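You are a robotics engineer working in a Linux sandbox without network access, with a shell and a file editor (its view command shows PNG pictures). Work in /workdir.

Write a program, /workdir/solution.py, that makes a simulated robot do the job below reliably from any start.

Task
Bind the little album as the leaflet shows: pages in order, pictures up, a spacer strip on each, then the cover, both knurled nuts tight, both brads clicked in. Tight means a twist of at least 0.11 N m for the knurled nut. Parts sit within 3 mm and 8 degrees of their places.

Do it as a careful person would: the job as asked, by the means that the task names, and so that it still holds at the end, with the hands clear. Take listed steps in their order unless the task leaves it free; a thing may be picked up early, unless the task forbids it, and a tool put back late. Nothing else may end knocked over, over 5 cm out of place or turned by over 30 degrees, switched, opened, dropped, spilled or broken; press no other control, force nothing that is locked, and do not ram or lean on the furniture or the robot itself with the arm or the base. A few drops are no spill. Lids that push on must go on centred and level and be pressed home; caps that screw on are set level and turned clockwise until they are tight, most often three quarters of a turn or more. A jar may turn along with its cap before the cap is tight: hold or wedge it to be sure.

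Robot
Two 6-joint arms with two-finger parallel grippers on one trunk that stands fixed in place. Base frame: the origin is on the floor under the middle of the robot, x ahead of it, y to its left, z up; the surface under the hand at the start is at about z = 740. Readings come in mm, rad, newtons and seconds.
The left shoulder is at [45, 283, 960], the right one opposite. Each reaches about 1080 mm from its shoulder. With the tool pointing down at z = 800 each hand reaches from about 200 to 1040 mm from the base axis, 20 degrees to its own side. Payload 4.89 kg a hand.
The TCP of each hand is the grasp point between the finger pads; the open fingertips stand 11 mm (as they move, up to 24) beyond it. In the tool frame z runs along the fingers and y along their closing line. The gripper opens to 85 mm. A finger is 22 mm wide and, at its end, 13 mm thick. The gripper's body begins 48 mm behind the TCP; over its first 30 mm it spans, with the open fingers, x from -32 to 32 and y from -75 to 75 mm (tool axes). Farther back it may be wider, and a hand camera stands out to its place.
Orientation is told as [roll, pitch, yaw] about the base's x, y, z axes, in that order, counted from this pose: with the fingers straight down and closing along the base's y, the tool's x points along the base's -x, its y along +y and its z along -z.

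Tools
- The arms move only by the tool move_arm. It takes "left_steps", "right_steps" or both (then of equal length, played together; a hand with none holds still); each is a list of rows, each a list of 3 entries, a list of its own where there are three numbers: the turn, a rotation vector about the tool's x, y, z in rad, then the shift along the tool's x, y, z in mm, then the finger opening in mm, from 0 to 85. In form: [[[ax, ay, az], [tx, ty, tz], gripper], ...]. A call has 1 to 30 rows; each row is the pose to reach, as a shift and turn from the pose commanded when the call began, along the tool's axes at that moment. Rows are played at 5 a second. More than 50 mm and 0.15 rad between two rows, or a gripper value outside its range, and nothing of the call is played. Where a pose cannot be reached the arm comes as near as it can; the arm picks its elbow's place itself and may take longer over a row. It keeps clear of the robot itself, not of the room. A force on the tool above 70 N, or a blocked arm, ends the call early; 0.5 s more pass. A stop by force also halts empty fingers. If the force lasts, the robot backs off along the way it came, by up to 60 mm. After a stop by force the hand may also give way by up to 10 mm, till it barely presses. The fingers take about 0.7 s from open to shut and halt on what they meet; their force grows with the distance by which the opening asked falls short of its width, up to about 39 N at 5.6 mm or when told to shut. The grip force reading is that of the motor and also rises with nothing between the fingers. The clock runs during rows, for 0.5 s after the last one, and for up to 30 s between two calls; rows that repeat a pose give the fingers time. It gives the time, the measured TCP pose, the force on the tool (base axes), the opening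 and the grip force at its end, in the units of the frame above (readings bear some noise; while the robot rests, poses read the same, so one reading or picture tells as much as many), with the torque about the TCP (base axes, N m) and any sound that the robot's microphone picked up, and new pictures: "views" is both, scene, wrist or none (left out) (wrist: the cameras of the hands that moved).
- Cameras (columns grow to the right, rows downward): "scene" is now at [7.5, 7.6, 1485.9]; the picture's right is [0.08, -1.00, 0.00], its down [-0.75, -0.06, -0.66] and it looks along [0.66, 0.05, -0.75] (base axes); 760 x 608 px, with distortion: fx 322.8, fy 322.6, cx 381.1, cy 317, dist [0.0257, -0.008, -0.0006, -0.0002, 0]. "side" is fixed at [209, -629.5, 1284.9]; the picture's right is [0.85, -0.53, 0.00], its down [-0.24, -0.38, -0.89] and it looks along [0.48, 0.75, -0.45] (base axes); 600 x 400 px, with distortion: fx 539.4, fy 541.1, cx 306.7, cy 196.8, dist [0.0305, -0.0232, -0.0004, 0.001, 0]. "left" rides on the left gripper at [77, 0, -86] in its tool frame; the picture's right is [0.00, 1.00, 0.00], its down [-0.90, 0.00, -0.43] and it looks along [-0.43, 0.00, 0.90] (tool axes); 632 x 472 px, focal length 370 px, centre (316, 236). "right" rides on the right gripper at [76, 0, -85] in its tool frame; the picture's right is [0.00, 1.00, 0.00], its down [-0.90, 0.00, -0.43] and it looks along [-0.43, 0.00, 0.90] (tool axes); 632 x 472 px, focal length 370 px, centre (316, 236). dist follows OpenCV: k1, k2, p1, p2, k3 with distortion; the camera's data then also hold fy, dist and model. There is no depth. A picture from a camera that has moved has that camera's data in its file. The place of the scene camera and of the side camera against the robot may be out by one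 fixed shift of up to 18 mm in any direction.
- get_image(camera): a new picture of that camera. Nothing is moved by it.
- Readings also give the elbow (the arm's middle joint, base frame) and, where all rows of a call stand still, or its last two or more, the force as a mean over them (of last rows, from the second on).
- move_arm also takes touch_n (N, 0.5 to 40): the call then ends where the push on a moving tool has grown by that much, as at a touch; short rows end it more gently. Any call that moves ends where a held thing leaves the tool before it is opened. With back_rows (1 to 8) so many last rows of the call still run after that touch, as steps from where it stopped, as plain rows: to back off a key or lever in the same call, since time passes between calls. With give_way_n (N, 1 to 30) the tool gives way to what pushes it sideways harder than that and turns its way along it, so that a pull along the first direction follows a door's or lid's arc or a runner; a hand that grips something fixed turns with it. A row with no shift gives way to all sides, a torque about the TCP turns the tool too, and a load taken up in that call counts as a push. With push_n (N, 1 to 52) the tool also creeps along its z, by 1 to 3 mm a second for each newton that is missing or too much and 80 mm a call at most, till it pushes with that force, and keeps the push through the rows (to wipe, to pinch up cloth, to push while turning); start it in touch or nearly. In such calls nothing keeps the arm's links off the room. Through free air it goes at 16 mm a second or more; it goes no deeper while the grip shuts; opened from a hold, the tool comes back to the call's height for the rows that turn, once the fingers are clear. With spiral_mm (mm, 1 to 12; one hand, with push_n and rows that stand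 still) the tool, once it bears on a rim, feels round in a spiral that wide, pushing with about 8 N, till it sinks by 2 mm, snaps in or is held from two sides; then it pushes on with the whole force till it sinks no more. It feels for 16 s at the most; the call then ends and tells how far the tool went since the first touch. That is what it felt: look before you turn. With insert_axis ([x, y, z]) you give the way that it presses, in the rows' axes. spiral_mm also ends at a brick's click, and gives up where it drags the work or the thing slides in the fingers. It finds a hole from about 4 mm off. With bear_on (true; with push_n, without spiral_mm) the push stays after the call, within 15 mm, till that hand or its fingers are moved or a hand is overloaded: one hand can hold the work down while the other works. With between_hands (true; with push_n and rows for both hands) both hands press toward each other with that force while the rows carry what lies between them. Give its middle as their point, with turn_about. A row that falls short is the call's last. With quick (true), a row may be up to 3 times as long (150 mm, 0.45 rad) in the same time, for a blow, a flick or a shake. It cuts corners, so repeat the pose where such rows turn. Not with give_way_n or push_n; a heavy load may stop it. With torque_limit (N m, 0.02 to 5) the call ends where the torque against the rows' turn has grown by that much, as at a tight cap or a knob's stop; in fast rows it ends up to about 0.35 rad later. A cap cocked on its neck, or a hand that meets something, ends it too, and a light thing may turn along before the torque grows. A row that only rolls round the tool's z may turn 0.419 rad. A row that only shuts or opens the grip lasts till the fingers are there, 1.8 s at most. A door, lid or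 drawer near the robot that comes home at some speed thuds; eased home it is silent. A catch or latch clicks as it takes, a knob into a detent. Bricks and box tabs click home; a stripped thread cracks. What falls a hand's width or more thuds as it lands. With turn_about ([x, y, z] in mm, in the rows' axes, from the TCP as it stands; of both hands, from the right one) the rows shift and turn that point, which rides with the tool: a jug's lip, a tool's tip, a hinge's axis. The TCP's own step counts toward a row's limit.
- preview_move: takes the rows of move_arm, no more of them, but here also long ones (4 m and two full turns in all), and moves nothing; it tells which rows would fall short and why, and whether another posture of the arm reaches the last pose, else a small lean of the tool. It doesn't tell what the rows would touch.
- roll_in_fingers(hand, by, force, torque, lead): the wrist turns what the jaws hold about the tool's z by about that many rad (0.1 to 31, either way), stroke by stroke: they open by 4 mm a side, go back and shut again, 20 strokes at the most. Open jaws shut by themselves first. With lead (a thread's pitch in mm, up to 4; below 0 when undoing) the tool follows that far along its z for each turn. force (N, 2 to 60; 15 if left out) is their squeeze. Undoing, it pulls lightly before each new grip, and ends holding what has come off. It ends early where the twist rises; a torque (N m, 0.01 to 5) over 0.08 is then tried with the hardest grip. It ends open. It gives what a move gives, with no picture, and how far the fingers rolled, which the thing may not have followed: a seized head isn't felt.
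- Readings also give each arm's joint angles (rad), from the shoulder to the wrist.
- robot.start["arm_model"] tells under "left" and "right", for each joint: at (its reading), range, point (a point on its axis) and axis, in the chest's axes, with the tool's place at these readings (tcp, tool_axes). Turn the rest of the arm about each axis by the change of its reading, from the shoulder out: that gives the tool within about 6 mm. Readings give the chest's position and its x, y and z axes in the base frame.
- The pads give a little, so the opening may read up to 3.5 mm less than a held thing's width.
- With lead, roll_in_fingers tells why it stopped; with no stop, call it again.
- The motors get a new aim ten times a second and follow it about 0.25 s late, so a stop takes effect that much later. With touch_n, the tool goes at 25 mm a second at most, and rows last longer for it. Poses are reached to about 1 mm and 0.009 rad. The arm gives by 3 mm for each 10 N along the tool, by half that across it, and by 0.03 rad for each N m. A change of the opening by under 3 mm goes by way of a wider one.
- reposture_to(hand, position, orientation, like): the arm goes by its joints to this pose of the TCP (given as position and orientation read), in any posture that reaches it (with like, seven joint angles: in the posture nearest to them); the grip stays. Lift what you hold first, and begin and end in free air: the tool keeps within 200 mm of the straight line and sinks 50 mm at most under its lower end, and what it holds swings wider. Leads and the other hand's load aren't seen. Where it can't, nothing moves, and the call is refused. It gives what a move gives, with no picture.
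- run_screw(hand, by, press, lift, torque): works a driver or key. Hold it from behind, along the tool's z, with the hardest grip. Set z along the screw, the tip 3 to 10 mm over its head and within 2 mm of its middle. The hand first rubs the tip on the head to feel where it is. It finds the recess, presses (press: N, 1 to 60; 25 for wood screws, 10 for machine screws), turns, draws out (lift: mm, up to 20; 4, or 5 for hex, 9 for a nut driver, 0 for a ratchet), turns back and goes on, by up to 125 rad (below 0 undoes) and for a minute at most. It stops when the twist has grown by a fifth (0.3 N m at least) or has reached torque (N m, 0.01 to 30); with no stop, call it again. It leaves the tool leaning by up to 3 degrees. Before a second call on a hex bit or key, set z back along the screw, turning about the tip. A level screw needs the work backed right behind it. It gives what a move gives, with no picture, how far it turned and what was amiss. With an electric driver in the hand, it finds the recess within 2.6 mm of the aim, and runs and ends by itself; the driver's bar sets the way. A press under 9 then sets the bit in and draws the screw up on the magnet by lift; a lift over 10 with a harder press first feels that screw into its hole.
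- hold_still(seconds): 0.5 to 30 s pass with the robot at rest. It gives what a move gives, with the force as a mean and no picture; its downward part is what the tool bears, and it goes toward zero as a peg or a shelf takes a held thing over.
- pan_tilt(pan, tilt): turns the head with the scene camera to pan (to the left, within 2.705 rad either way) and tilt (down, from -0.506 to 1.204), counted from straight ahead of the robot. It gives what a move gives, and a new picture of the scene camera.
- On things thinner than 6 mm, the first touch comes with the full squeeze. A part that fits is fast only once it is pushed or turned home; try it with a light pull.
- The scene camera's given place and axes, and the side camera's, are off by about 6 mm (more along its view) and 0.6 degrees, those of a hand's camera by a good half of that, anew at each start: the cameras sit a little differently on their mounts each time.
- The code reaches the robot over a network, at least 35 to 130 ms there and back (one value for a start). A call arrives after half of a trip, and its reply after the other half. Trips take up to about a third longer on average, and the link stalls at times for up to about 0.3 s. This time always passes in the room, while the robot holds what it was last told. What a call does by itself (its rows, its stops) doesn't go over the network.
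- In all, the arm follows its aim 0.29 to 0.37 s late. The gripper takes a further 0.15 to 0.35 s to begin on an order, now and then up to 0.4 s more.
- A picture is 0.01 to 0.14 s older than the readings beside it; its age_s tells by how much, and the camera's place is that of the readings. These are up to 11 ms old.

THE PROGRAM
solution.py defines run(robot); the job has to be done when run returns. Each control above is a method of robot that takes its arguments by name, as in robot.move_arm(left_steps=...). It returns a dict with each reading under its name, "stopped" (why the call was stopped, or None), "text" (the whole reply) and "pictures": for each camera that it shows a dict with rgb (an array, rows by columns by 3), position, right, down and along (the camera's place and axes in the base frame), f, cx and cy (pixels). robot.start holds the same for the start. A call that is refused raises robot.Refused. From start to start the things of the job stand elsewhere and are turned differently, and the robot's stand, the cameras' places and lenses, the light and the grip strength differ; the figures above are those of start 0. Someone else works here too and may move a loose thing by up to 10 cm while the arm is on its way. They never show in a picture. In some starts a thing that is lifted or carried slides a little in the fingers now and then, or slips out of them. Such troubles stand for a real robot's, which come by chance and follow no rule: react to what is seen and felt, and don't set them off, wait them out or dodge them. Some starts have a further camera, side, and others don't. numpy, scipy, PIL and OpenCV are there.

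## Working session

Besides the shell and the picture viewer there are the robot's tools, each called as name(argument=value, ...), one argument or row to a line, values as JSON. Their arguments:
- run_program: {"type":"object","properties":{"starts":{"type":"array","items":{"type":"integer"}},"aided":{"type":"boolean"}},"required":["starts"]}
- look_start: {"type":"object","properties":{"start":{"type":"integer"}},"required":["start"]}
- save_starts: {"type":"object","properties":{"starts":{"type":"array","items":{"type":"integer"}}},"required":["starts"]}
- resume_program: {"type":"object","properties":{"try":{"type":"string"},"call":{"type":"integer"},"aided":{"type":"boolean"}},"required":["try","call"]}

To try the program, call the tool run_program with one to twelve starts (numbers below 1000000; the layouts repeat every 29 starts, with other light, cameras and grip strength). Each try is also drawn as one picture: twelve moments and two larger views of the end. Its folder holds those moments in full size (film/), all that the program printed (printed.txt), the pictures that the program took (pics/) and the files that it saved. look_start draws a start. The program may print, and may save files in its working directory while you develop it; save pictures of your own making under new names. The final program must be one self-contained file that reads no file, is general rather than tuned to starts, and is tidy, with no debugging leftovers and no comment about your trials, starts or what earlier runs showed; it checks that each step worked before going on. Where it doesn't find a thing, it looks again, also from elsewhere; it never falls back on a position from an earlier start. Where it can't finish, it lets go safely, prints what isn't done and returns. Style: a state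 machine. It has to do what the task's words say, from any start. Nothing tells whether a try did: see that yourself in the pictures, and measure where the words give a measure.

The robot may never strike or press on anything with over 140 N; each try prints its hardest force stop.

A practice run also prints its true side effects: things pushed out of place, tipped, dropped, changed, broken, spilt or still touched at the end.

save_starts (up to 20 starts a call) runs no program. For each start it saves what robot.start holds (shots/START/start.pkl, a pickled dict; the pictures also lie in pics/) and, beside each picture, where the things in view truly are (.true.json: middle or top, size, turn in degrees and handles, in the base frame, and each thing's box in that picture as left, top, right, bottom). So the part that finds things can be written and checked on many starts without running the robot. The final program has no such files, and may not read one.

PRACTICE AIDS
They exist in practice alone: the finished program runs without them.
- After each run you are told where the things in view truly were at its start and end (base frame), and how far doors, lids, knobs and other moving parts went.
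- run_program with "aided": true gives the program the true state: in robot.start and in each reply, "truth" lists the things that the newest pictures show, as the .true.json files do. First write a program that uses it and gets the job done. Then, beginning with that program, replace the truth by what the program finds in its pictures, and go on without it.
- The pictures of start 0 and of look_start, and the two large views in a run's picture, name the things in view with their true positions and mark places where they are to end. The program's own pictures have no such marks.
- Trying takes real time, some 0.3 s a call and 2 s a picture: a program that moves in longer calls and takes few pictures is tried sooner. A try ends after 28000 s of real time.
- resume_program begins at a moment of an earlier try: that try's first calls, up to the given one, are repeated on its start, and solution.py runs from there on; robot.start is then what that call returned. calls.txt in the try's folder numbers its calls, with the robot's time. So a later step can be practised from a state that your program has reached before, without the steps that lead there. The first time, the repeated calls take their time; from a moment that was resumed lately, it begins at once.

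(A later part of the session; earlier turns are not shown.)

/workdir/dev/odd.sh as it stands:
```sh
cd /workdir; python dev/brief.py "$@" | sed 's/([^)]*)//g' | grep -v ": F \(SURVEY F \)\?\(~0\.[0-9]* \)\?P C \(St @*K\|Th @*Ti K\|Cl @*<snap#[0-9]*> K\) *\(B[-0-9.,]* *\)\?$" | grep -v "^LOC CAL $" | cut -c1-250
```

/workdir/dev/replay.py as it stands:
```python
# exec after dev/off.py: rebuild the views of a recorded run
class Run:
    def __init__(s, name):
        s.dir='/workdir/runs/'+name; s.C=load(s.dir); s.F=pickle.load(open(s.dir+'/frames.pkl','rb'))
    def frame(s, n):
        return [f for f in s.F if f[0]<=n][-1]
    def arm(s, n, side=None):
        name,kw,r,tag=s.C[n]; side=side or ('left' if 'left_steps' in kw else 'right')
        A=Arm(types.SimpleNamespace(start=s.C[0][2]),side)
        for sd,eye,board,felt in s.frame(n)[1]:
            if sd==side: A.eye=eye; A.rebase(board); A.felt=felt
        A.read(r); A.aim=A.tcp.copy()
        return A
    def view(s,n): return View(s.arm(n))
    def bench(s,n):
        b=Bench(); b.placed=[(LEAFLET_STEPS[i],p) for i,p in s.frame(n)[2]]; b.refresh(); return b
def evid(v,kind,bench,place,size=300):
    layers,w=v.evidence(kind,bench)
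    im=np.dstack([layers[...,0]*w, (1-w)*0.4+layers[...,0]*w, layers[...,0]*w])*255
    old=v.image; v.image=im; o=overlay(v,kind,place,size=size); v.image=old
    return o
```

run_program(
  starts=[59,68,86,62,63,69,80,76],
  aided=true,
)

```text
start 59: the program ran to its end; ended at 1421 s after 583 calls; force stops 0; side effects: none; picture: runs/027_start59/film.png
truly, at the start (base frame, mm): red page middle [801.0, 200.0, 761.0], turned -90.0 degrees; spacer strip middle [694.0, -96.0, 751.0], turned -32.0 degrees; yellow page middle [698.0, 57.0, 761.0], turned -90.0 degrees; spacer strip middle [654.0, -306.0, 751.0], turned 107.0 degrees; blue page middle [904.0, 57.0, 761.0], turned -90.0 degrees; spacer strip middle [699.0, -157.0, 751.0], turned 153.0 degrees; green page middle [698.0, 200.0, 761.0], turned -90.0 degrees; spacer strip middle [924.0, -90.0, 751.0], turned -76.0 degrees; purple page middle [801.0, 57.0, 761.0], turned -90.0 degrees; spacer strip middle [909.0, -300.0, 759.0], turned 31.0 degrees; front cover middle [904.0, 200.0, 761.0], turned -90.0 degrees; knurled nut middle [700.0, -412.0, 755.0], turned -145.0 degrees; knurled nut middle [913.0, -440.0, 755.0], turned -21.0 degrees; daisy brad middle [979.0, -226.0, 752.0], turned -87.0 degrees; daisy brad middle [645.0, -409.0, 757.0], turned -8.0 degrees
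truly, at the end (base frame, mm): red page middle [832.0, -95.0, 758.0], turned -90.0 degrees; spacer strip middle [853.0, -95.0, 767.0], turned -90.0 degrees; yellow page middle [833.0, -95.0, 765.0], turned -90.0 degrees; spacer strip middle [853.0, -95.0, 788.0], turned 90.0 degrees; blue page middle [833.0, -96.0, 772.0], turned -90.0 degrees; spacer strip middle [853.0, -95.0, 774.0], turned 90.0 degrees; green page middle [833.0, -96.0, 779.0], turned -90.0 degrees; spacer strip middle [853.0, -96.0, 760.0], turned -90.0 degrees; purple page middle [833.0, -96.0, 786.0], turned -90.0 degrees; spacer strip middle [853.0, -95.0, 781.0], turned 90.0 degrees; front cover middle [833.0, -95.0, 793.0], turned -90.0 degrees; knurled nut middle [853.0, -131.0, 801.0], turned -172.0 degrees; knurled nut middle [853.0, -59.0, 801.0], turned 147.0 degrees; daisy brad middle [819.0, -136.0, 798.0], turned 150.0 degrees; daisy brad middle [820.0, -54.0, 798.0], turned -30.0 degrees; folded teal baby t-shirt middle [807.0, -756.0, 770.0], turned -89.0 degrees
The album is bound.

start 68: the program ran to its end; ended at 1305 s after 548 calls; force stops 0; side effects: none; picture: runs/027_start68/film.png
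truly, at the start (base frame, mm): red page middle [701.0, 300.0, 761.0], turned -90.0 degrees; spacer strip middle [553.0, -330.0, 751.0], turned -109.0 degrees; yellow page middle [598.0, 157.0, 761.0], turned -90.0 degrees; spacer strip middle [844.0, -263.0, 751.0], turned 31.0 degrees; blue page middle [804.0, 157.0, 761.0], turned -90.0 degrees; spacer strip middle [727.0, -376.0, 749.0], turned 87.0 degrees; green page middle [598.0, 300.0, 761.0], turned -90.0 degrees; spacer strip middle [829.0, -352.0, 751.0], turned -42.0 degrees; purple page middle [701.0, 157.0, 761.0], turned -90.0 degrees; spacer strip middle [756.0, -302.0, 751.0], turned -90.0 degrees; front cover middle [804.0, 300.0, 761.0], turned -90.0 degrees; knurled nut middle [547.0, 11.0, 755.0], turned -26.0 degrees; knurled nut middle [650.0, -373.0, 746.0], turned 23.0 degrees; daisy brad middle [856.0, -71.0, 757.0], turned -10.0 degrees; daisy brad middle [533.0, -172.0, 757.0], turned 79.0 degrees; album project board middle [693.0, 5.0, 750.0], turned -90.0 degrees
truly, at the end (base frame, mm): red page middle [732.0, 2.0, 758.0], turned -90.0 degrees; spacer strip middle [753.0, 2.0, 788.0], turned -91.0 degrees; yellow page middle [732.0, 3.0, 765.0], turned -90.0 degrees; spacer strip middle [752.0, 3.0, 760.0], turned 89.0 degrees; blue page middle [732.0, 3.0, 772.0], turned -91.0 degrees; spacer strip middle [752.0, 2.0, 781.0], turned 89.0 degrees; green page middle [733.0, 3.0, 779.0], turned -90.0 degrees; spacer strip middle [752.0, 2.0, 774.0], turned -91.0 degrees; purple page middle [733.0, 3.0, 786.0], turned -90.0 degrees; spacer strip middle [753.0, 3.0, 767.0], turned -91.0 degrees; front cover middle [733.0, 2.0, 792.0], turned -90.0 degrees; knurled nut middle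 [753.0, 39.0, 801.0], turned 52.0 degrees; knurled nut middle [752.0, -33.0, 801.0], turned -45.0 degrees; daisy brad middle [719.0, -39.0, 798.0], turned 19.0 degrees; daisy brad middle [719.0, 43.0, 798.0], turned 134.0 degrees; folded teal baby t-shirt middle [707.0, -656.0, 770.0], turned -89.0 degrees
The album is bound.

start 86: the program ran to its end; ended at 1132 s after 465 calls; force stops 0; side effects: none; picture: runs/027_start86/film.png
truly, at the start (base frame, mm): red page middle [701.0, 350.0, 761.0], turned -90.0 degrees; spacer strip middle [726.0, -148.0, 751.0], turned 119.0 degrees; yellow page middle [598.0, 207.0, 761.0], turned -90.0 degrees; spacer strip middle [694.0, -347.0, 747.0], turned -118.0 degrees; blue page middle [804.0, 207.0, 761.0], turned -90.0 degrees; spacer strip middle [827.0, -257.0, 751.0], turned 84.0 degrees; green page middle [598.0, 350.0, 761.0], turned -90.0 degrees; spacer strip middle [560.0, -178.0, 751.0], turned -34.0 degrees; purple page middle [701.0, 207.0, 761.0], turned -90.0 degrees; spacer strip middle [585.0, 73.0, 751.0], turned 75.0 degrees; front cover middle [804.0, 350.0, 761.0], turned -90.0 degrees; knurled nut middle [739.0, -91.0, 755.0], turned 88.0 degrees; knurled nut middle [574.0, -212.0, 755.0], turned -47.0 degrees; daisy brad middle [662.0, 54.0, 757.0], turned -130.0 degrees; daisy brad middle [770.0, -33.0, 757.0], turned 112.0 degrees; album project board middle [693.0, 55.0, 750.0], turned -90.0 degrees
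truly, at the end (base frame, mm): red page middle [732.0, 55.0, 758.0], turned -89.0 degrees; spacer strip middle [753.0, 55.0, 767.0], turned 91.0 degrees; yellow page middle [733.0, 55.0, 765.0], turned -89.0 degrees; spacer strip middle [753.0, 55.0, 788.0], turned -89.0 degrees; blue page middle [733.0, 55.0, 772.0], turned -90.0 degrees; spacer strip middle [753.0, 55.0, 781.0], turned 91.0 degrees; green page middle [733.0, 55.0, 779.0], turned -89.0 degrees; spacer strip middle [753.0, 55.0, 774.0], turned -89.0 degrees; purple page middle [732.0, 55.0, 786.0], turned -89.0 degrees; spacer strip middle [752.0, 55.0, 760.0], turned 91.0 degrees; front cover middle [733.0, 55.0, 793.0], turned -90.0 degrees; knurled nut middle [741.0, -19.0, 760.0], turned -87.0 degrees; knurled nut middle [753.0, 19.0, 801.0], turned -125.0 degrees; daisy brad middle [658.0, 58.0, 756.0], turned -129.0 degrees; daisy brad middle [781.0, -36.0, 756.0], turned 110.0 degrees; folded teal baby t-shirt middle [707.0, -606.0, 770.0], turned -89.0 degrees
Stopped in SURVEY: no knurled nut was found
Not done: knurled nut, daisy brad, daisy brad

start 62: the program ran to its end; ended at 1763 s after 703 calls; force stops 0; side effects: none; picture: runs/027_start62/film.png
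truly, at the start (base frame, mm): red page middle [601.0, 200.0, 761.0], turned -90.0 degrees; spacer strip middle [531.0, -465.0, 749.0], turned -40.0 degrees; yellow page middle [498.0, 57.0, 761.0], turned -90.0 degrees; spacer strip middle [414.0, -112.0, 742.0], turned 93.0 degrees; blue page middle [704.0, 57.0, 761.0], turned -90.0 degrees; spacer strip middle [685.0, -485.0, 748.0], turned -80.0 degrees; green page middle [498.0, 200.0, 761.0], turned -90.0 degrees; spacer strip middle [614.0, -398.0, 751.0], turned -76.0 degrees; purple page middle [601.0, 57.0, 761.0], turned -90.0 degrees; spacer strip middle [723.0, -197.0, 760.0], turned -107.0 degrees; front cover middle [704.0, 200.0, 761.0], turned -90.0 degrees; knurled nut middle [577.0, -171.0, 755.0], turned 60.0 degrees; knurled nut middle [480.0, -121.0, 755.0], turned -17.0 degrees; daisy brad middle [757.0, -357.0, 757.0], turned -149.0 degrees; daisy brad middle [453.0, -428.0, 757.0], turned 136.0 degrees; back cover middle [633.0, -95.0, 778.0], turned -90.0 degrees
truly, at the end (base frame, mm): red page middle [628.0, -96.0, 758.0], turned -90.0 degrees; spacer strip middle [648.0, -96.0, 774.0], turned 90.0 degrees; yellow page middle [629.0, -96.0, 765.0], turned -90.0 degrees; spacer strip middle [648.0, -96.0, 760.0], turned 89.0 degrees; blue page middle [629.0, -97.0, 772.0], turned -90.0 degrees; spacer strip middle [649.0, -97.0, 781.0], turned 89.0 degrees; green page middle [629.0, -96.0, 779.0], turned -91.0 degrees; spacer strip middle [649.0, -97.0, 788.0], turned -91.0 degrees; purple page middle [629.0, -97.0, 786.0], turned -90.0 degrees; spacer strip middle [649.0, -96.0, 767.0], turned -90.0 degrees; front cover middle [630.0, -97.0, 793.0], turned -90.0 degrees; knurled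 nut middle [649.0, -61.0, 801.0], turned 70.0 degrees; knurled nut middle [649.0, -133.0, 801.0], turned -93.0 degrees; daisy brad middle [616.0, -56.0, 798.0], turned -88.0 degrees; daisy brad middle [616.0, -138.0, 798.0], turned 31.0 degrees; folded teal baby t-shirt middle [607.0, -756.0, 770.0], turned -89.0 degrees
The album is bound.

start 63: the program ran to its end; ended at 1518 s after 611 calls; force stops 0; side effects: none; picture: runs/027_start63/film.png
truly, at the start (base frame, mm): red page middle [701.0, 300.0, 761.0], turned -90.0 degrees; spacer strip middle [610.0, -20.0, 751.0], turned 41.0 degrees; yellow page middle [598.0, 157.0, 761.0], turned -90.0 degrees; spacer strip middle [724.0, -270.0, 751.0], turned -82.0 degrees; blue page middle [804.0, 157.0, 761.0], turned -90.0 degrees; spacer strip middle [672.0, -347.0, 751.0], turned 86.0 degrees; green page middle [598.0, 300.0, 761.0], turned -90.0 degrees; spacer strip middle [583.0, -374.0, 749.0], turned 99.0 degrees; purple page middle [701.0, 157.0, 761.0], turned -90.0 degrees; spacer strip middle [691.0, -173.0, 757.0], turned 146.0 degrees; front cover middle [804.0, 300.0, 761.0], turned -90.0 degrees; knurled nut middle [792.0, -400.0, 746.0], turned 166.0 degrees; knurled nut middle [834.0, -34.0, 755.0], turned -20.0 degrees; daisy brad middle [780.0, -85.0, 757.0], turned 23.0 degrees; daisy brad middle [791.0, -46.0, 757.0], turned 21.0 degrees; album project board middle [693.0, 5.0, 750.0], turned -90.0 degrees
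truly, at the end (base frame, mm): red page middle [733.0, 8.0, 758.0], turned -90.0 degrees; spacer strip middle [753.0, 8.0, 760.0], turned -90.0 degrees; yellow page middle [733.0, 7.0, 765.0], turned -90.0 degrees; spacer strip middle [754.0, 7.0, 774.0], turned -91.0 degrees; blue page middle [733.0, 8.0, 772.0], turned -91.0 degrees; spacer strip middle [753.0, 8.0, 781.0], turned 90.0 degrees; green page middle [733.0, 8.0, 779.0], turned -90.0 degrees; spacer strip middle [754.0, 8.0, 788.0], turned 90.0 degrees; purple page middle [733.0, 7.0, 786.0], turned -90.0 degrees; spacer strip middle [752.0, 9.0, 767.0], turned -91.0 degrees; front cover middle [733.0, 8.0, 793.0], turned -90.0 degrees; knurled nut middle [753.0, 44.0, 801.0], turned 157.0 degrees; knurled nut middle [753.0, -28.0, 802.0], turned -74.0 degrees; daisy brad middle [719.0, -33.0, 798.0], turned -30.0 degrees; daisy brad middle [783.0, -26.0, 756.0], turned 33.0 degrees; folded teal baby t-shirt middle [708.0, -656.0, 770.0], turned -89.0 degrees
Stopped in SURVEY: no daisy brad was found
Not done: daisy brad

start 69: the program ran to its end; ended at 900 s after 359 calls; force stops 0; side effects: none; picture: runs/027_start69/film.png
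truly, at the start (base frame, mm): red page middle [651.0, 300.0, 761.0], turned -90.0 degrees; spacer strip middle [801.0, -309.0, 751.0], turned -68.0 degrees; yellow page middle [548.0, 157.0, 761.0], turned -90.0 degrees; spacer strip middle [565.0, 21.0, 751.0], turned 143.0 degrees; blue page middle [754.0, 157.0, 761.0], turned -90.0 degrees; spacer strip middle [632.0, -387.0, 747.0], turned 36.0 degrees; green page middle [548.0, 300.0, 761.0], turned -90.0 degrees; spacer strip middle [770.0, 19.0, 751.0], turned 123.0 degrees; purple page middle [651.0, 157.0, 761.0], turned -90.0 degrees; spacer strip middle [673.0, -263.0, 751.0], turned 58.0 degrees; front cover middle [754.0, 300.0, 761.0], turned -90.0 degrees; knurled nut middle [784.0, -124.0, 755.0], turned 9.0 degrees; knurled nut middle [733.0, -364.0, 748.0], turned -97.0 degrees; daisy brad middle [597.0, -80.0, 757.0], turned 180.0 degrees; daisy brad middle [518.0, -59.0, 757.0], turned 92.0 degrees; back cover middle [683.0, 5.0, 778.0], turned -90.0 degrees
truly, at the end (base frame, mm): red page middle [682.0, 6.0, 758.0], turned -90.0 degrees; spacer strip middle [702.0, 4.0, 773.0], turned -90.0 degrees; yellow page middle [683.0, 6.0, 765.0], turned -91.0 degrees; spacer strip middle [645.0, 9.0, 759.0], turned 94.0 degrees; blue page middle [682.0, 4.0, 772.0], turned -91.0 degrees; spacer strip middle [703.0, 5.0, 780.0], turned 90.0 degrees; green page middle [682.0, 4.0, 779.0], turned -90.0 degrees; spacer strip middle [702.0, 4.0, 760.0], turned 90.0 degrees; purple page middle [683.0, 5.0, 786.0], turned -90.0 degrees; spacer strip middle [703.0, 5.0, 767.0], turned 90.0 degrees; front cover middle [754.0, 300.0, 761.0], turned -90.0 degrees; knurled nut middle [784.0, -124.0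, 755.0], turned 9.0 degrees; knurled nut middle [732.0, -363.0, 748.0], turned -97.0 degrees; daisy brad middle [597.0, -80.0, 757.0], turned 180.0 degrees; daisy brad middle [518.0, -59.0, 757.0], turned 92.0 degrees; folded teal baby t-shirt middle [657.0, -656.0, 770.0], turned -89.0 degrees
Stopped in SURVEY: no spacer strip was found
Not done: spacer strip, front cover, knurled nut, knurled nut, daisy brad, daisy brad

start 80: the program ran to its end; ended at 1366 s after 565 calls; force stops 0; side effects: none; picture: runs/027_start80/film.png
truly, at the start (base frame, mm): red page middle [801.0, 350.0, 761.0], turned -90.0 degrees; spacer strip middle [827.0, -344.0, 747.0], turned 72.0 degrees; yellow page middle [698.0, 207.0, 761.0], turned -90.0 degrees; spacer strip middle [894.0, -317.0, 749.0], turned -76.0 degrees; blue page middle [904.0, 207.0, 761.0], turned -90.0 degrees; spacer strip middle [736.0, 115.0, 751.0], turned 0.0 degrees; green page middle [698.0, 350.0, 761.0], turned -90.0 degrees; spacer strip middle [669.0, -193.0, 751.0], turned 144.0 degrees; purple page middle [801.0, 207.0, 761.0], turned -90.0 degrees; spacer strip middle [694.0, -282.0, 751.0], turned 179.0 degrees; front cover middle [904.0, 350.0, 761.0], turned -90.0 degrees; knurled nut middle [765.0, -374.0, 746.0], turned 66.0 degrees; knurled nut middle [880.0, -127.0, 755.0], turned 10.0 degrees; daisy brad middle [620.0, 58.0, 747.0], turned 166.0 degrees; daisy brad middle [925.0, -229.0, 757.0], turned -174.0 degrees; album project board middle [793.0, 55.0, 750.0], turned -90.0 degrees
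truly, at the end (base frame, mm): red page middle [830.0, 56.0, 758.0], turned -89.0 degrees; spacer strip middle [850.0, 55.0, 788.0], turned 91.0 degrees; yellow page middle [829.0, 55.0, 765.0], turned -89.0 degrees; spacer strip middle [849.0, 55.0, 781.0], turned -89.0 degrees; blue page middle [829.0, 55.0, 772.0], turned -89.0 degrees; spacer strip middle [849.0, 55.0, 760.0], turned -89.0 degrees; green page middle [830.0, 55.0, 779.0], turned -89.0 degrees; spacer strip middle [849.0, 55.0, 767.0], turned 91.0 degrees; purple page middle [830.0, 54.0, 786.0], turned -89.0 degrees; spacer strip middle [849.0, 55.0, 774.0], turned -89.0 degrees; front cover middle [830.0, 55.0, 792.0], turned -90.0 degrees; knurled nut middle [850.0, 19.0, 801.0], turned -7.0 degrees; knurled nut middle [849.0, 91.0, 801.0], turned -73.0 degrees; daisy brad middle [815.0, 14.0, 798.0], turned 150.0 degrees; daisy brad middle [816.0, 96.0, 798.0], turned -90.0 degrees; folded teal baby t-shirt middle [807.0, -606.0, 770.0], turned -89.0 degrees
The album is bound.

start 76: the program ran to its end; ended at 1172 s after 493 calls; force stops 0; side effects: none; picture: runs/027_start76/film.png
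truly, at the start (base frame, mm): red page middle [751.0, 200.0, 761.0], turned -90.0 degrees; spacer strip middle [663.0, -64.0, 751.0], turned 57.0 degrees; yellow page middle [648.0, 57.0, 761.0], turned -90.0 degrees; spacer strip middle [625.0, -391.0, 751.0], turned 160.0 degrees; blue page middle [854.0, 57.0, 761.0], turned -90.0 degrees; spacer strip middle [923.0, -374.0, 747.0], turned -107.0 degrees; green page middle [648.0, 200.0, 761.0], turned -90.0 degrees; spacer strip middle [866.0, -206.0, 760.0], turned 65.0 degrees; purple page middle [751.0, 57.0, 761.0], turned -90.0 degrees; spacer strip middle [862.0, -306.0, 756.0], turned -168.0 degrees; front cover middle [854.0, 200.0, 761.0], turned -90.0 degrees; knurled nut middle [863.0, -142.0, 755.0], turned 129.0 degrees; knurled nut middle [839.0, -417.0, 755.0], turned -105.0 degrees; daisy brad middle [596.0, -232.0, 757.0], turned 65.0 degrees; daisy brad middle [615.0, -285.0, 757.0], turned 19.0 degrees; album project board middle [743.0, -95.0, 750.0], turned -90.0 degrees
truly, at the end (base frame, mm): red page middle [782.0, -96.0, 758.0], turned -90.0 degrees; spacer strip middle [802.0, -95.0, 760.0], turned 89.0 degrees; yellow page middle [783.0, -96.0, 765.0], turned -90.0 degrees; spacer strip middle [802.0, -95.0, 788.0], turned -90.0 degrees; blue page middle [782.0, -96.0, 772.0], turned -90.0 degrees; spacer strip middle [802.0, -97.0, 781.0], turned -90.0 degrees; green page middle [782.0, -95.0, 779.0], turned -90.0 degrees; spacer strip middle [803.0, -95.0, 767.0], turned 90.0 degrees; purple page middle [782.0, -97.0, 786.0], turned -90.0 degrees; spacer strip middle [801.0, -96.0, 774.0], turned -90.0 degrees; front cover middle [782.0, -96.0, 792.0], turned -90.0 degrees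; knurled nut middle [802.0, -132.0, 801.0], turned 42.0 degrees; knurled nut middle [802.0, -60.0, 801.0], turned 150.0 degrees; daisy brad middle [768.0, -137.0, 798.0], turned 90.0 degrees; daisy brad middle [768.0, -55.0, 798.0], turned 30.0 degrees; folded teal baby t-shirt middle [757.0, -756.0, 770.0], turned -89.0 degrees
The album is bound.
```

```bash
cd /workdir; sh dev/odd.sh 027_start59 027_start68 027_start86 027_start62 027_start63 027_start69 027_start80 027_start76; python dev/collect.py 'runs/027*'
```

```text
== 027_start59
#43 spacer: F P ASIDE F P C LOST#65 K  F P C St @K  
#185 spacer: F ~0.11 P ASIDE F P C LOST#202 K  F ~0.16 ~0.09 P ASIDE F P C St @K  
#260 spacer: F P C LOST#267 K  F ~0.19 ~0.26 P ASIDE F P C St @K  
#386 knurle: F P C LOST#392 F F SURVEY F P C LOST#415 F P ASIDE F ~1.46 P ASIDE F P C Th Ti K  
#499 daisy: F ~2.82 P ASIDE F P ASIDE F ~1.50 P ASIDE F P C LOST#545 F ~0.54 P C Cl <snap#557> K  
#583 daisy: FIN The album is bound. cpu 180.868655475 
== 027_start68
#18 red: F SURVEY F P C LOST#35 K  F P C LOST#53 K  F P C St @K  
#192 spacer: F ~0.18 P ASIDE F P C St K  
#283 knurle: F SURVEY F P C LOST#299 F ~0.27 P C Th Ti K  
#366 knurle: F P C LOST#376 F F SURVEY F P F P F P ASIDE F ~1.56 P ASIDE F P C Th @Ti K B-0.5,-1.7  
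#494 daisy: F P C LOST#500 F K <snap#506> B0.4,-1.9  
#509 daisy: F ~0.53 P C LOST#517 F ~0.47 K  F ~0.50 P C Cl @<snap#541> K  
#548 daisy: FIN The album is bound. cpu 147.69603023599998 
== 027_start86
#43 spacer: F P C LOST#54 K  F ~0.58 ~0.60 P ASIDE F P C St K  
#109 spacer: F P ASIDE F P C St K  
#137 blue: F P C LOST#146 K  F ~0.56 ~0.56 P C St K  
#193 green: F P C LOST#204 K  F P C St K  
#265 spacer: F ~0.27 P ASIDE F P C LOST#284 K  F ~0.06 DRAG F P ASIDE F P C St K  
#343 knurle: F SURVEY F P C LOST#358 F ~1.57 ~1.56 F P C Th @Ti K B-0.2,0.8  
#425 knurle: F SURVEY F ~1.43 F SURVEY F ~1.56 F SURVEY F ~1.56 F SURVEY F ~1.44 F SURVEY Stopped in SURVEY: no knurled nut was found GIVEUP cpu 180.209343422 
== 027_start62
#43 spacer: F ~0.15 P ASIDE F P C LOST#62 K  F ~0.03 F DRAG F DRAG F P C St @K  
#124 spacer: F P C LOST#135 K  F DRAG F ~0.37 DRAG F ~0.17 DRAG F ~0.34 DRAG F DRAG F ~0.11 DRAG F DRAG F DRAG F DRAG F P C St @K B-1.4,-0.6  
#258 spacer: F ~0.29 P F ~0.36 P ASIDE F P C St @K B-2.2,0.5  
#319 spacer: F ~0.23 P ASIDE F P C St K  
#348 purple: F P C LOST#356 K  F ~0.28 ~0.30 P C St K  
#384 spacer: F SURVEY F ~0.07 P ASIDE F P C St K  
#437 knurle: F SURVEY F P C LOST#453 F F P C Th Ti K  
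#520 knurle: F SURVEY F P F P F P ASIDE F ~1.52 P ASIDE F P C LOST#573 F P C Th @Ti K  
#639 daisy: F ~0.60 P ASIDE F P C LOST#663 F ~2.63 ~0.59 P C Cl @<snap#679> K  
#686 daisy: F ~0.55 P C LOST#694 F ~0.04 K <snap#700> B-0.6,-0.6  
#703 daisy: FIN The album is bound. cpu 252.330336695 
== 027_start63
#18 red: F SURVEY F P C LOST#35 K  F ~0.14 ~0.11 P C St @K  
#66 spacer: F P F P C LOST#79 K  F ~0.54 ~0.52 P ASIDE F P C St K  
#138 spacer: F ~0.89 P ASIDE F P C St K  
#169 blue: F P C LOST#180 K  F F SURVEY F ~0.69 P C St @K B-0.1,2.4  
#263 spacer: F ~0.16 P ASIDE F P C LOST#286 K B0.4,-0.7  F P C St @K B0.2,-0.8  
#333 spacer: F ~0.26 P ASIDE F P C St K  
#383 knurle: F SURVEY F P C LOST#398 F ~0.53 P C Th Ti K  
#545 daisy: F P C LOST#553 F ~0.51 ~0.57 F ~1.45 F SURVEY F ~0.51 F F SURVEY F ~0.53 F ~0.27 F SURVEY F ~0.58 F SURVEY F ~0.55 F ~0.25 F SURVEY Stopped in SURVEY: no daisy brad was found GIVEUP cpu 217.307436139 
== 027_start69
#18 red: F SURVEY F P C LOST#35 K  F ~0.05 P F P C St K  
#86 yellow: F P C LOST#95 K  F P C St K  
#122 spacer: F P C LOST#131 K  F ~0.82 ~0.85 F P C St K  
#197 green: F P C LOST#204 K  F ~0.43 ~0.41 P C St K  
#233 spacer: F ~0.32 P ASIDE F P C LOST#254 K  F ~0.45 ~0.47 P ASIDE F P C St K  
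#314 spacer: F F SURVEY F ~0.92 F F SURVEY F ~0.95 F SURVEY F ~0.92 F SURVEY F ~0.88 F SURVEY Stopped in SURVEY: no spacer strip was found GIVEUP cpu 148.37129224 
== 027_start80
#18 red: F SURVEY F P C LOST#37 K  F ~0.09 ~0.10 P C St K  
#107 spacer: F P C LOST#116 K  F ~0.20 P ASIDE F P C St @K B-0.7,-1.0  
#207 spacer: F ~0.22 P ASIDE F P C St @K B-1.6,-0.0  
#259 spacer: F ~0.23 P ASIDE F P C St K  
#309 knurle: F SURVEY F P C LOST#324 F ~0.23 P C Th @Ti K  
#394 knurle: F P ASIDE F P C LOST#419 F P C Th Ti K  
#507 daisy: F P ASIDE LOST#515 F ~2.57 ~2.65 P ASIDE LOST#530 F ~1.58 P ASIDE F ~0.54 P C Cl <snap#558> K  
#565 daisy: FIN The album is bound. cpu 157.38847586699998 
== 027_start76
#85 spacer: F ~0.15 P ASIDE F P C St @K  
#113 blue: F P C LOST#122 K  F ~0.19 ~0.19 P C St @K  
#151 spacer: F ~0.59 P ASIDE F P C St K  
#197 spacer: F ~0.32 P ASIDE F P C St K  
#247 spacer: F P C LOST#255 K  F ~0.29 ~0.28 P ASIDE F P C St @K  
#292 front: F P C LOST#303 K  
#310 knurle: F SURVEY F P C LOST#326 F ~1.57 P C Th Ti K  
#388 knurle: F SURVEY F P C LOST#402 F P C Th Ti K  
#493 daisy: FIN The album is bound. cpu 149.962101605 
027_start59 35; 027_start62 58; 027_start63 40; 027_start68 29; 027_start69 27; 027_start76 27; 027_start80 31; 027_start86 32; 
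```

```bash
cd /workdir; grep -v "^   #.*n[0-9]* g[0-9]*  \[" runs/027_start86/log.txt | tail -85 | cut -c1-190
```

```text
 * stroke 0 -2.847
   #396 t935 r n15 g14 {'torque_limit': 0.07} [753.2, 19.9, 822.5] [-0.004, -0.002, -2.451] w 23.3 22.9 F [-0.1, -1.2, -0.5] Tz 0.03 
 * stroke 0 -2.852
   #401 t947 r n15 g14 {'torque_limit': 0.07} [753.8, 18.7, 823.0] [0.0, 0.0, -2.445] w 22.3 23.7 F [-0.5, 0.4, 2.3] Tz 0.04 
 * stroke 0 -2.846
   #406 t959 r n15 g14 {'torque_limit': 0.07} [753.2, 18.6, 822.9] [-0.003, -0.002, -2.444] w 21.2 23.0 F [-0.5, 0.9, 0.5] Tz 0.03 
 * stroke 0 -2.844
   #410 t968 r n15 g14 {'torque_limit': 0.07} [752.9, 19.4, 822.7] [0.001, -0.002, 1.33] w 21.6 21.1 F [-1.4, 0.6, 0.2] Tz -0.08 ['stopped in row 6 (right hand): the torque grew by the amoun
 * stroke 1 0.929
   #414 t977 r n25 g0 {'torque_limit': 0.20570000000000002} [752.9, 19.5, 822.7] [0.002, -0.002, 0.613] w 21.1 24.0 F [-0.4, 0.5, -0.1] Tz -0.03 ['stopped in row 15 (right hand): the torque 
 * stroke 2 0.212
   #418 t982 r n25 g0 {'torque_limit': 0.2023} [753.1, 19.5, 822.6] [0.0, -0.003, 1.351] w 21.0 23.9 F [1.1, 0.5, 0.8] Tz -0.17 ['stopped in row 3 (right hand): the torque grew by the amount
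 * stroke 3 0.950
CHECK knurled nut #420
   #422 t988 r n7 g0 {'touch_n': 3} [752.7, 19.3, 831.3] [0.002, -0.004, 1.578] w 0.0 14.0 F [-0.5, 0.6, 1.2] Tz 0.02 ['stopped in row 7 (right hand): the force on the tool changed by as muc
   #424 t991 r n4 g28 {'views': 'wrist'} [756.9, 48.1, 906.3] [0.002, -0.004, 1.578] w 28.1 0.1 F [-0.3, -0.8, 0.2] Tz 0.02 
 * board [-0.18  0.85 -0.    0.01] 118 0.992
 * check knurled nut 0.200 [0.52 0.34] 0.000 0.998
NEXT_STEP knurled nut #425
FIND knurled nut #425
SURVEY knurled nut #425
   #425 t995 r n13 g28 {'views': 'wrist'} [604.6, -8.9, 981.1] [0.002, -0.002, 0.0] w 28.1 0.0 F [0.2, -0.9, -0.6] Tz 0.01 
   #426 t997 r n8 g28 {'views': 'wrist'} [604.6, -259.8, 982.1] [0.002, 0.0, 0.0] w 28.1 0.1 F [0.3, -0.1, -0.1] Tz 0.01 
   #427 t999 r n7 g28 {'views': 'wrist'} [804.8, -259.4, 980.8] [0.0, 0.003, 0.0] w 28.1 0.1 F [-0.5, -0.3, -0.3] Tz 0.01 
   #428 t1002 r n8 g28 {'views': 'wrist'} [804.3, -8.3, 980.4] [0.0, 0.003, 0.0] w 28.1 0.0 F [-0.7, -0.8, 0.4] Tz 0.02 
   #430 t1007 l n7 g28 {'views': 'wrist'} [603.1, 288.0, 988.9] [0.004, 0.0, -0.003] w 27.8 0.1 F [-1.0, 0.5, 0.0] Tz -0.02 
   #431 t1009 l n6 g28 {'views': 'wrist'} [803.0, 287.4, 989.8] [0.002, 0.0, -0.003] w 27.8 0.0 F [-0.3, 0.1, 0.4] Tz -0.03 
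 * survey daisy brad [(0.97, array([ 46.5, -91. ])), (0.97, array([-76.5,   3.5]))]
 * survey knurled nut [(0.8, array([  9., -76.]))]
FIND knurled nut #432
   #433 t1021 r n13 g28 {'views': 'wrist'} [775.1, 2.7, 854.3] [0.3, 0.005, 0.002] w 28.1 0.1 F [-0.6, -0.2, -0.7] Tz 0.01 
   #434 t1023 r n4 g28 {'views': 'wrist'} [776.5, -102.5, 822.9] [0.302, 0.003, 0.002] w 28.1 0.0 F [0.2, 0.5, -0.2] Tz 0.01 
 * seen knurled nut at [  9.07 -74.05  11.78] yaw 1.57 tilt 1.43 level False agr 0.85
PLAN knurled nut #435
FIND knurled nut #435
SURVEY knurled nut #435
   #435 t1028 r n9 g28 {'views': 'wrist'} [565.8, 51.9, 981.4] [-0.005, 0.002, 0.705] w 28.1 0.1 F [-0.2, 0.7, -0.3] Tz -0.01 
   #436 t1030 r n8 g28 {'views': 'wrist'} [566.1, -198.3, 981.5] [-0.004, 0.002, 0.703] w 28.1 0.1 F [1.1, 0.1, 0.0] Tz -0.01 
   #437 t1032 r n7 g28 {'views': 'wrist'} [767.2, -198.1, 980.5] [0.004, 0.0, 0.705] w 28.1 0.1 F [-0.3, -0.1, 0.2] Tz -0.04 
   #438 t1035 r n8 g28 {'views': 'wrist'} [766.8, 52.7, 981.1] [0.004, 0.0, 0.705] w 28.1 0.0 F [0.1, -0.1, 0.0] Tz -0.02 
   #440 t1040 l n7 g28 {'views': 'wrist'} [561.2, 346.3, 989.7] [0.002, 0.0, 0.7] w 27.8 0.0 F [-0.1, 1.0, 0.1] Tz 0.03 
   #441 t1043 l n7 g28 {'views': 'wrist'} [761.5, 346.8, 990.3] [0.002, 0.0, 0.698] w 27.8 0.1 F [-0.3, 1.0, -0.3] Tz 0.02 
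 * survey daisy brad [(0.98, array([ 46.5, -92.5])), (0.98, array([-76.5,   2. ]))]
 * survey knurled nut [(0.87, array([ 10.5, -74.5]))]
FIND knurled nut #442
   #443 t1054 r n13 g28 {'views': 'wrist'} [730.8, 12.9, 857.0] [0.216, -0.211, 0.78] w 28.1 0.1 F [0.3, 0.2, -0.6] Tz 0.02 
   #444 t1056 r n4 g28 {'views': 'wrist'} [809.5, -61.0, 833.6] [0.216, -0.213, 0.78] w 28.1 0.2 F [0.3, -0.2, 1.3] Tz 0.0 
 * seen knurled nut at [  8.68 -74.55  13.1 ] yaw 1.63 tilt 1.56 level False agr 0.78
PLAN knurled nut #445
FIND knurled nut #445
SURVEY knurled nut #445
   #445 t1062 r n13 g28 {'views': 'wrist'} [642.2, -69.7, 980.7] [0.004, 0.004, -0.698] w 28.1 0.0 F [0.4, 0.5, -0.9] Tz 0.02 
   #446 t1064 r n8 g28 {'views': 'wrist'} [642.3, -318.6, 981.3] [0.002, 0.0, -0.696] w 28.1 0.0 F [0.1, -0.1, -0.7] Tz 0.01 
   #447 t1066 r n6 g28 {'views': 'wrist'} [843.1, -318.3, 980.2] [0.0, 0.002, -0.696] w 28.1 0.1 F [1.0, -0.1, -0.2] Tz 0.01 
   #448 t1069 r n8 g28 {'views': 'wrist'} [840.8, -68.3, 980.5] [0.0, 0.0, -0.696] w 28.1 0.0 F [0.8, 0.0, -0.2] Tz -0.03 
   #450 t1075 l n9 g28 {'views': 'wrist'} [645.2, 227.3, 989.2] [0.0, 0.003, -0.705] w 27.8 0.1 F [0.2, -0.2, -0.1] Tz -0.01 
   #451 t1077 l n7 g28 {'views': 'wrist'} [845.1, 228.3, 989.7] [0.002, 0.0, -0.703] w 27.8 0.1 F [-0.3, 0.3, -0.3] Tz -0.02 
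 * survey daisy brad [(0.98, array([ 48., -91.])), (0.97, array([-76.5,   3.5]))]
 * survey knurled nut [(0.83, array([  9. , -71.5]))]
FIND knurled nut #452
   #453 t1090 r n13 g28 {'views': 'wrist'} [802.3, -31.3, 842.8] [0.213, 0.213, -0.773] w 28.1 0.0 F [-0.9, 0.5, -1.4] Tz 0.04 
   #454 t1092 r n4 g28 {'views': 'wrist'} [723.1, -104.5, 821.1] [0.215, 0.213, -0.773] w 28.1 0.0 F [0.0, -0.6, -0.7] Tz -0.02 
 * seen knurled nut at [  8.89 -73.87  10.9 ] yaw 1.52 tilt 1.56 level False agr 0.68
PLAN knurled nut #455
FIND knurled nut #455
SURVEY knurled nut #455
   #455 t1096 r n8 g28 {'views': 'wrist'} [693.9, -8.9, 981.6] [-0.003, 0.002, 0.0] w 28.1 0.1 F [0.3, -0.4, -0.4] Tz 0.0 
   #456 t1099 r n8 g28 {'views': 'wrist'} [695.4, -259.2, 979.4] [-0.002, 0.002, -0.002] w 28.1 0.2 F [0.4, 0.1, 0.4] Tz 0.04 
   #457 t1101 r n6 g28 {'views': 'wrist'} [895.1, -259.3, 981.5] [-0.003, 0.003, -0.002] w 28.1 0.0 F [-0.5, 0.8, 0.6] Tz 0.0 
   #458 t1103 r n7 g28 {'views': 'wrist'} [863.4, -25.3, 978.5] [0.065, -0.136, -0.002] w 28.1 0.1 F [0.2, 1.0, 0.5] Tz 0.01 
   #460 t1109 l n8 g28 {'views': 'wrist'} [691.3, 289.2, 987.2] [0.005, -0.002, -0.003] w 27.8 0.0 F [0.4, 0.1, -0.4] Tz 0.01 
   #461 t1111 l n7 g28 {'views': 'wrist'} [892.6, 287.4, 989.2] [0.003, -0.002, -0.003] w 27.8 0.1 F [0.5, 0.5, -0.3] Tz 0.0 
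 * survey daisy brad [(0.99, array([ 46.5, -92.5])), (0.98, array([-76.5,   3.5]))]
 * survey knurled nut [(0.99, array([  9. , -71.5]))]
FIND knurled nut #462
   #463 t1124 r n13 g28 {'views': 'wrist'} [777.1, 6.6, 855.9] [0.3, -0.001, 0.002] w 28.1 0.0 F [-0.2, 0.1, -0.2] Tz -0.01 
   #464 t1126 r n4 g28 {'views': 'wrist'} [776.4, -98.1, 822.7] [0.3, -0.001, 0.002] w 28.1 0.1 F [0.4, 0.0, 0.1] Tz 0.0 
 * seen knurled nut at [  8.54 -74.5   12.66] yaw 1.61 tilt 1.44 level False agr 0.86
PLAN knurled nut #465
FIND knurled nut #465
SURVEY knurled nut #465
Stopped in SURVEY: no knurled nut was found
GIVE_UP knurled nut #465
Not done: knurled nut, daisy brad, daisy brad
cpu 180.209343422
```

```bash
cd /workdir; grep "seen\|plan\|survey \|before" runs/027_start63/log.txt | tail -28 | cut -c1-190; echo; grep "seen\|plan\|survey \|before" runs/027_start69/log.txt | tail -18 | cut -c1-190; echo; sed -n '/#135 /,/#235 /p' runs/027_start62/log.txt | grep "seen\|plan\|push_n\|touch_n" | cut -c1-200; ls tmp/ds/*/027_start63* | tail -3; ls tmp/ds/*/027_start69* | tail -3
```

```text
 * before [0.38 0.53 0.  ] 0.000 0.993
 * seen knurled nut at [ 80.8  -37.36   8.62] yaw 0.02 tilt 0.53 level False agr 0.89
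 * seen knurled nut at [ 81.1  -38.55   6.  ] yaw 0.79 tilt 0.00 level True agr 0.95
 * plan right at [ 81.1  -38.55  27.11] ang [0.27 0.   0.  ] w 22.4 open 34.4 cost 0.6 -> seat [ 20. -36.  52.] yaw 1.05 tilt 0.00
 * before [0.79 0.29 0.  ] 0.000 0.931
 * seen knurled nut at [  55.93 -408.33   -3.  ] yaw 0.00 tilt 0.00 level True agr 0.90
 * plan right at [  55.93 -408.33   18.11] ang [0. 0. 0.] w 22.4 open 34.4 cost 0.4 -> seat [20. 36. 52.] yaw 1.05 tilt 0.00
 * before [ 0.1 -0.   0. ] 0.000 0.930
 * seen daisy brad at [ 46.11 -90.94  10.  ] yaw 3.04 tilt 0.00 level True agr 0.96
 * plan right at [ 46.11 -90.94  31.26] ang [1.47 0.   0.  ] w 19.0 open 31.0 cost 0.7 -> seat [-14. -41.  51.] yaw 2.09 tilt 0.00
 * before [-0.13  0.05  0.  ] 0.000 0.984
 * seen daisy brad at [ 57.88 -51.87  10.  ] yaw -2.23 tilt 0.00 level True agr 0.95
 * plan right at [ 57.88 -51.87  31.26] ang [-0.66  0.    0.  ] w 19.0 open 31.0 cost 0.6 -> seat [-14.  41.  51.] yaw -2.09 tilt 0.00
 * before [0.35 0.   0.  ] 0.000 0.940
 * seen daisy brad at [ 51.78 -33.38   7.25] yaw -2.93 tilt 0.51 level False agr 0.93
 * seen daisy brad at [ 50.05 -33.59   9.68] yaw -3.01 tilt 0.57 level False agr 0.95
 * seen daisy brad at [ 166.73 -209.84   18.99] yaw -0.98 tilt 1.45 level False agr 0.90
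 * survey daisy brad [(0.91, array([ 49.5, -34. ])), (0.51, array([ 169.5, -217. ]))]
 * seen daisy brad at [ 50.69 -33.82   9.14] yaw 2.23 tilt 0.51 level False agr 0.93
 * seen daisy brad None
 * survey daisy brad [(0.9, array([ 54., -31.])), (0.54, array([ 177., -217.]))]
 * seen daisy brad at [ 50.24 -33.83   9.92] yaw 0.18 tilt 0.53 level False agr 0.95
 * seen daisy brad at [ 170.67 -208.99   -0.08] yaw 0.11 tilt 0.27 level False agr 0.84
 * survey daisy brad [(0.88, array([ 49.5, -32.5]))]
 * seen daisy brad at [ 50.19 -33.48   9.73] yaw 1.19 tilt 0.58 level False agr 0.98
 * survey daisy brad [(0.77, array([ 52.5, -32.5])), (0.53, array([ 169.5, -217. ]))]
 * seen daisy brad at [ 50.01 -33.7   10.7 ] yaw 2.27 tilt 0.55 level False agr 0.93
 * seen daisy brad at [ 168.94 -208.87   10.2 ] yaw 1.03 tilt 0.25 level False agr 0.81

 * before [ 0.35 -0.29  0.  ] 0.001 0.993
 * seen purple page at [-32.61 152.16  10.6 ] yaw 0.01 tilt 0.00 level True agr 0.96
 * plan left at [-32.61 152.16  26.8 ] ang [-1.56  0.    0.  ] w 56.0 open 68.0 cost 0.4 -> seat [ 0.   0.  35.1] yaw 0.00 tilt 0.00
 * before [-0.28 -0.56  0.  ] 0.003 0.975
 * seen spacer strip None
 * survey front cover [(0.99, array([ 68., 296.]))]
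 * survey spacer strip [(0.5, array([-40.,   4.])), (0.43, array([-242., -504.]))]
 * seen spacer strip at [-38.41   3.47  10.19] yaw 0.10 tilt 0.92 level False agr 0.00
 * seen spacer strip None
 * survey front cover [(0.99, array([ 68., 296.]))]
 * survey spacer strip [(0.51, array([-42.,   8.]))]
 * seen spacer strip at [-38.86   3.57  10.75] yaw 0.10 tilt 0.95 level False agr 0.00
 * survey front cover [(0.98, array([ 70., 296.]))]
 * survey spacer strip [(0.53, array([-42.,   4.]))]
 * seen spacer strip at [-38.58   3.49  10.11] yaw 0.10 tilt 0.92 level False agr 0.00
 * survey front cover [(0.98, array([ 68., 296.]))]
 * survey spacer strip [(0.5, array([-40.,   4.]))]
 * seen spacer strip at [-38.14   3.83   9.36] yaw 0.10 tilt 0.88 level False agr 0.00

   #139 t370 r n19 g0 {'touch_n': 3} [655.5, -96.0, 789.2] [-0.002, 0.002, -1.583] w 0.1 28.0 F [0.4, 0.1, -0.4] Tz -0.01 
 * seen spacer strip at [ 42.47 -10.17   6.7 ] yaw -0.00 tilt 0.00 level True agr 0.87
 * seen spacer strip at [ 43.63 -10.39   6.7 ] yaw -0.01 tilt 0.00 level True agr 0.96
   #148 t400 r n5 g0 {'touch_n': 3} [677.1, -106.0, 781.2] [-0.002, 0.0, -1.587] w 0.1 29.7 F [-0.5, 0.4, 0.2] Tz -0.02 ['stopped in row 5 (right hand): the force on the tool changed by as much as was
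   #149 t404 r n16 g0 {'push_n': 4} [706.0, -105.9, 772.9] [-0.001, 0.0, -1.585] w 0.1 26.1 F [-1.7, 0.4, 4.4] Tz 0.03 
 * seen spacer strip at [42.77 -9.07  3.38] yaw -0.00 tilt 0.37 level False agr 0.98
 * seen spacer strip at [ 43.13 -10.26   6.7 ] yaw -0.01 tilt 0.00 level True agr 0.96
   #156 t429 r n5 g0 {'touch_n': 3} [676.8, -105.4, 781.4] [0.002, 0.0, -1.59] w 0.0 29.1 F [-0.2, 0.4, 0.5] Tz 0.0 ['stopped in row 5 (right hand): the force on the tool changed by as much as was ask
   #157 t433 r n15 g0 {'push_n': 4} [706.3, -105.5, 772.9] [0.0, 0.0, -1.588] w 0.0 25.8 F [-3.8, 0.4, 6.4] Tz 0.02 
 * seen spacer strip at [42.7  -9.2   3.57] yaw -0.01 tilt 0.17 level False agr 0.98
 * seen spacer strip at [ 43.4  -10.16   6.7 ] yaw -0.00 tilt 0.00 level True agr 0.96
   #165 t461 r n5 g0 {'touch_n': 3} [676.3, -105.6, 781.2] [0.0, 0.0, -1.583] w 0.0 26.4 F [-0.1, -0.2, 0.9] Tz 0.01 ['stopped in row 5 (right hand): the force on the tool changed by as much as was as
   #166 t464 r n15 g0 {'push_n': 4} [705.2, -105.4, 772.6] [-0.002, 0.0, -1.583] w 0.0 26.1 F [-3.1, 0.5, 5.3] Tz -0.01 
 * seen spacer strip at [44.17 -9.14  3.31] yaw -0.00 tilt 0.34 level False agr 0.98
 * seen spacer strip at [ 44.64 -10.62   6.7 ] yaw -0.00 tilt 0.00 level True agr 0.96
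   #173 t490 r n5 g0 {'touch_n': 3} [676.9, -105.1, 781.3] [0.002, 0.002, -1.583] w 0.0 30.1 F [-0.2, -0.1, 1.0] Tz -0.02 ['stopped in row 5 (right hand): the force on the tool changed by as much as w
   #174 t494 r n16 g0 {'push_n': 4} [706.0, -106.2, 772.7] [0.0, 0.002, -1.583] w 0.0 25.7 F [-3.3, 0.3, 5.8] Tz -0.02 
 * seen spacer strip at [45.83 -9.88  6.7 ] yaw 0.00 tilt 0.00 level True agr 0.93
 * seen spacer strip at [ 46.35 -10.54   6.7 ] yaw 0.00 tilt 0.00 level True agr 0.96
   #182 t521 r n5 g0 {'touch_n': 3} [680.1, -106.1, 781.3] [0.002, 0.0, -1.581] w 0.0 28.9 F [-0.8, 0.6, -0.2] Tz -0.04 ['stopped in row 5 (right hand): the force on the tool changed by as much as was
   #183 t525 r n15 g0 {'push_n': 4} [709.3, -106.2, 772.7] [0.0, 0.0, -1.579] w 0.0 26.0 F [-2.0, 0.5, 3.6] Tz 0.04 
 * seen spacer strip at [45.68 -8.93  3.37] yaw 0.00 tilt 0.11 level False agr 0.98
 * seen spacer strip at [ 46.21 -10.24   6.7 ] yaw -0.00 tilt 0.00 level True agr 0.97
   #190 t549 r n5 g0 {'touch_n': 3} [680.1, -106.5, 781.2] [0.003, 0.0, -1.589] w 0.0 28.9 F [-0.1, 0.3, 0.1] Tz -0.04 ['stopped in row 5 (right hand): the force on the tool changed by as much as was 
   #191 t553 r n15 g0 {'push_n': 4} [709.1, -106.1, 773.0] [0.0, 0.0, -1.578] w 0.0 26.0 F [-2.3, -0.4, 4.1] Tz -0.03 
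 * seen spacer strip at [46.34 -9.71  6.7 ] yaw 0.00 tilt 0.00 level True agr 0.94
 * seen spacer strip at [45.96 -9.39  2.  ] yaw 0.00 tilt 0.00 level True agr 0.93
   #199 t579 r n5 g0 {'touch_n': 3} [686.4, -104.6, 778.9] [-0.002, 0.0, -1.58] w 0.0 28.8 F [0.6, -0.9, 1.0] Tz 0.01 ['stopped in row 5 (right hand): the force on the tool changed by as much as was a
   #200 t583 r n15 g0 {'push_n': 4} [715.3, -104.7, 772.7] [-0.004, 0.0, -1.578] w 0.0 26.2 F [-3.0, 0.2, 6.3] Tz -0.02 
 * seen spacer strip at [46.36 -8.87  2.  ] yaw 0.00 tilt 0.00 level True agr 0.97
 * seen spacer strip at [46.6  -9.65  2.  ] yaw -0.00 tilt 0.00 level True agr 0.97
   #208 t610 r n4 g0 {'touch_n': 3} [688.9, -106.3, 778.0] [-0.002, -0.002, -1.581] w 0.1 28.8 F [0.5, 0.6, 0.6] Tz 0.0 ['stopped in row 4 (right hand): the force on the tool changed by as much as was
   #209 t613 r n14 g0 {'push_n': 4} [716.4, -106.3, 772.8] [-0.003, 0.0, -1.581] w 0.1 29.3 F [-2.2, 0.4, 3.1] Tz -0.01 
 * seen spacer strip at [46.81 -9.04  2.  ] yaw 0.00 tilt 0.00 level True agr 0.95
 * seen spacer strip at [47.01 -9.42  2.  ] yaw 0.00 tilt 0.00 level True agr 0.90
   #217 t640 r n5 g0 {'touch_n': 3} [687.8, -104.7, 778.2] [-0.003, -0.002, -1.576] w 0.0 29.1 F [0.1, -0.4, 0.1] Tz 0.02 ['stopped in row 5 (right hand): the force on the tool changed by as much as w
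   #218 t644 r n16 g0 {'push_n': 4} [718.0, -104.4, 776.6] [-0.003, -0.002, -1.574] w 0.0 29.1 F [-0.7, -0.1, 3.4] Tz -0.01 
 * seen spacer strip at [74.2  -9.63  2.  ] yaw 0.00 tilt 0.00 level True agr 0.98
 * plan right at [74.2  -9.63 24.44] ang [1.57 0.   0.  ] w 16.0 open 28.0 cost 0.5 -> seat [20.   0.  17.5] yaw 0.00 tilt 0.00
   #225 t663 r n12 g28 {'touch_n': 3} [707.4, -105.9, 773.7] [0.002, -0.003, 1.566] w 27.8 0.0 F [0.5, 0.3, 0.5] Tz 0.01 
   #230 t670 r n16 g8 {'touch_n': 4} [653.4, -95.8, 821.2] [0.002, -0.002, 1.557] w 16.2 25.3 F [0.8, 0.5, 0.6] Tz -0.01 ['stopped in row 9 (right hand): the force on the tool changed by as much as wa
   #231 t690 r n5 g8 {'push_n': 6, 'spiral_mm': 3} [651.1, -95.0, 792.3] [-0.003, -0.009, 1.592] w 16.2 25.2 F [2.0, 2.8, 4.5] Tz -0.12 ['the right tool went since the first touch: [-2.3, -0.3, 0.1]']
   #235 t699 r n19 g0 {'touch_n': 3} [656.2, -95.4, 792.4] [-0.002, 0.002, 1.562] w 0.0 25.8 F [-0.1, -0.2, 1.1] Tz -0.02 ['stopped in row 19 (right hand): the force on the tool changed by as much as 
tmp/ds/strip/027_start63_0293.pkl
tmp/ds/strip/027_start63_0334.pkl
tmp/ds/strip/027_start63_0347.pkl
tmp/ds/strip/027_start69_0337.pkl
tmp/ds/strip/027_start69_0347.pkl
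tmp/ds/strip/027_start69_0357.pkl
```

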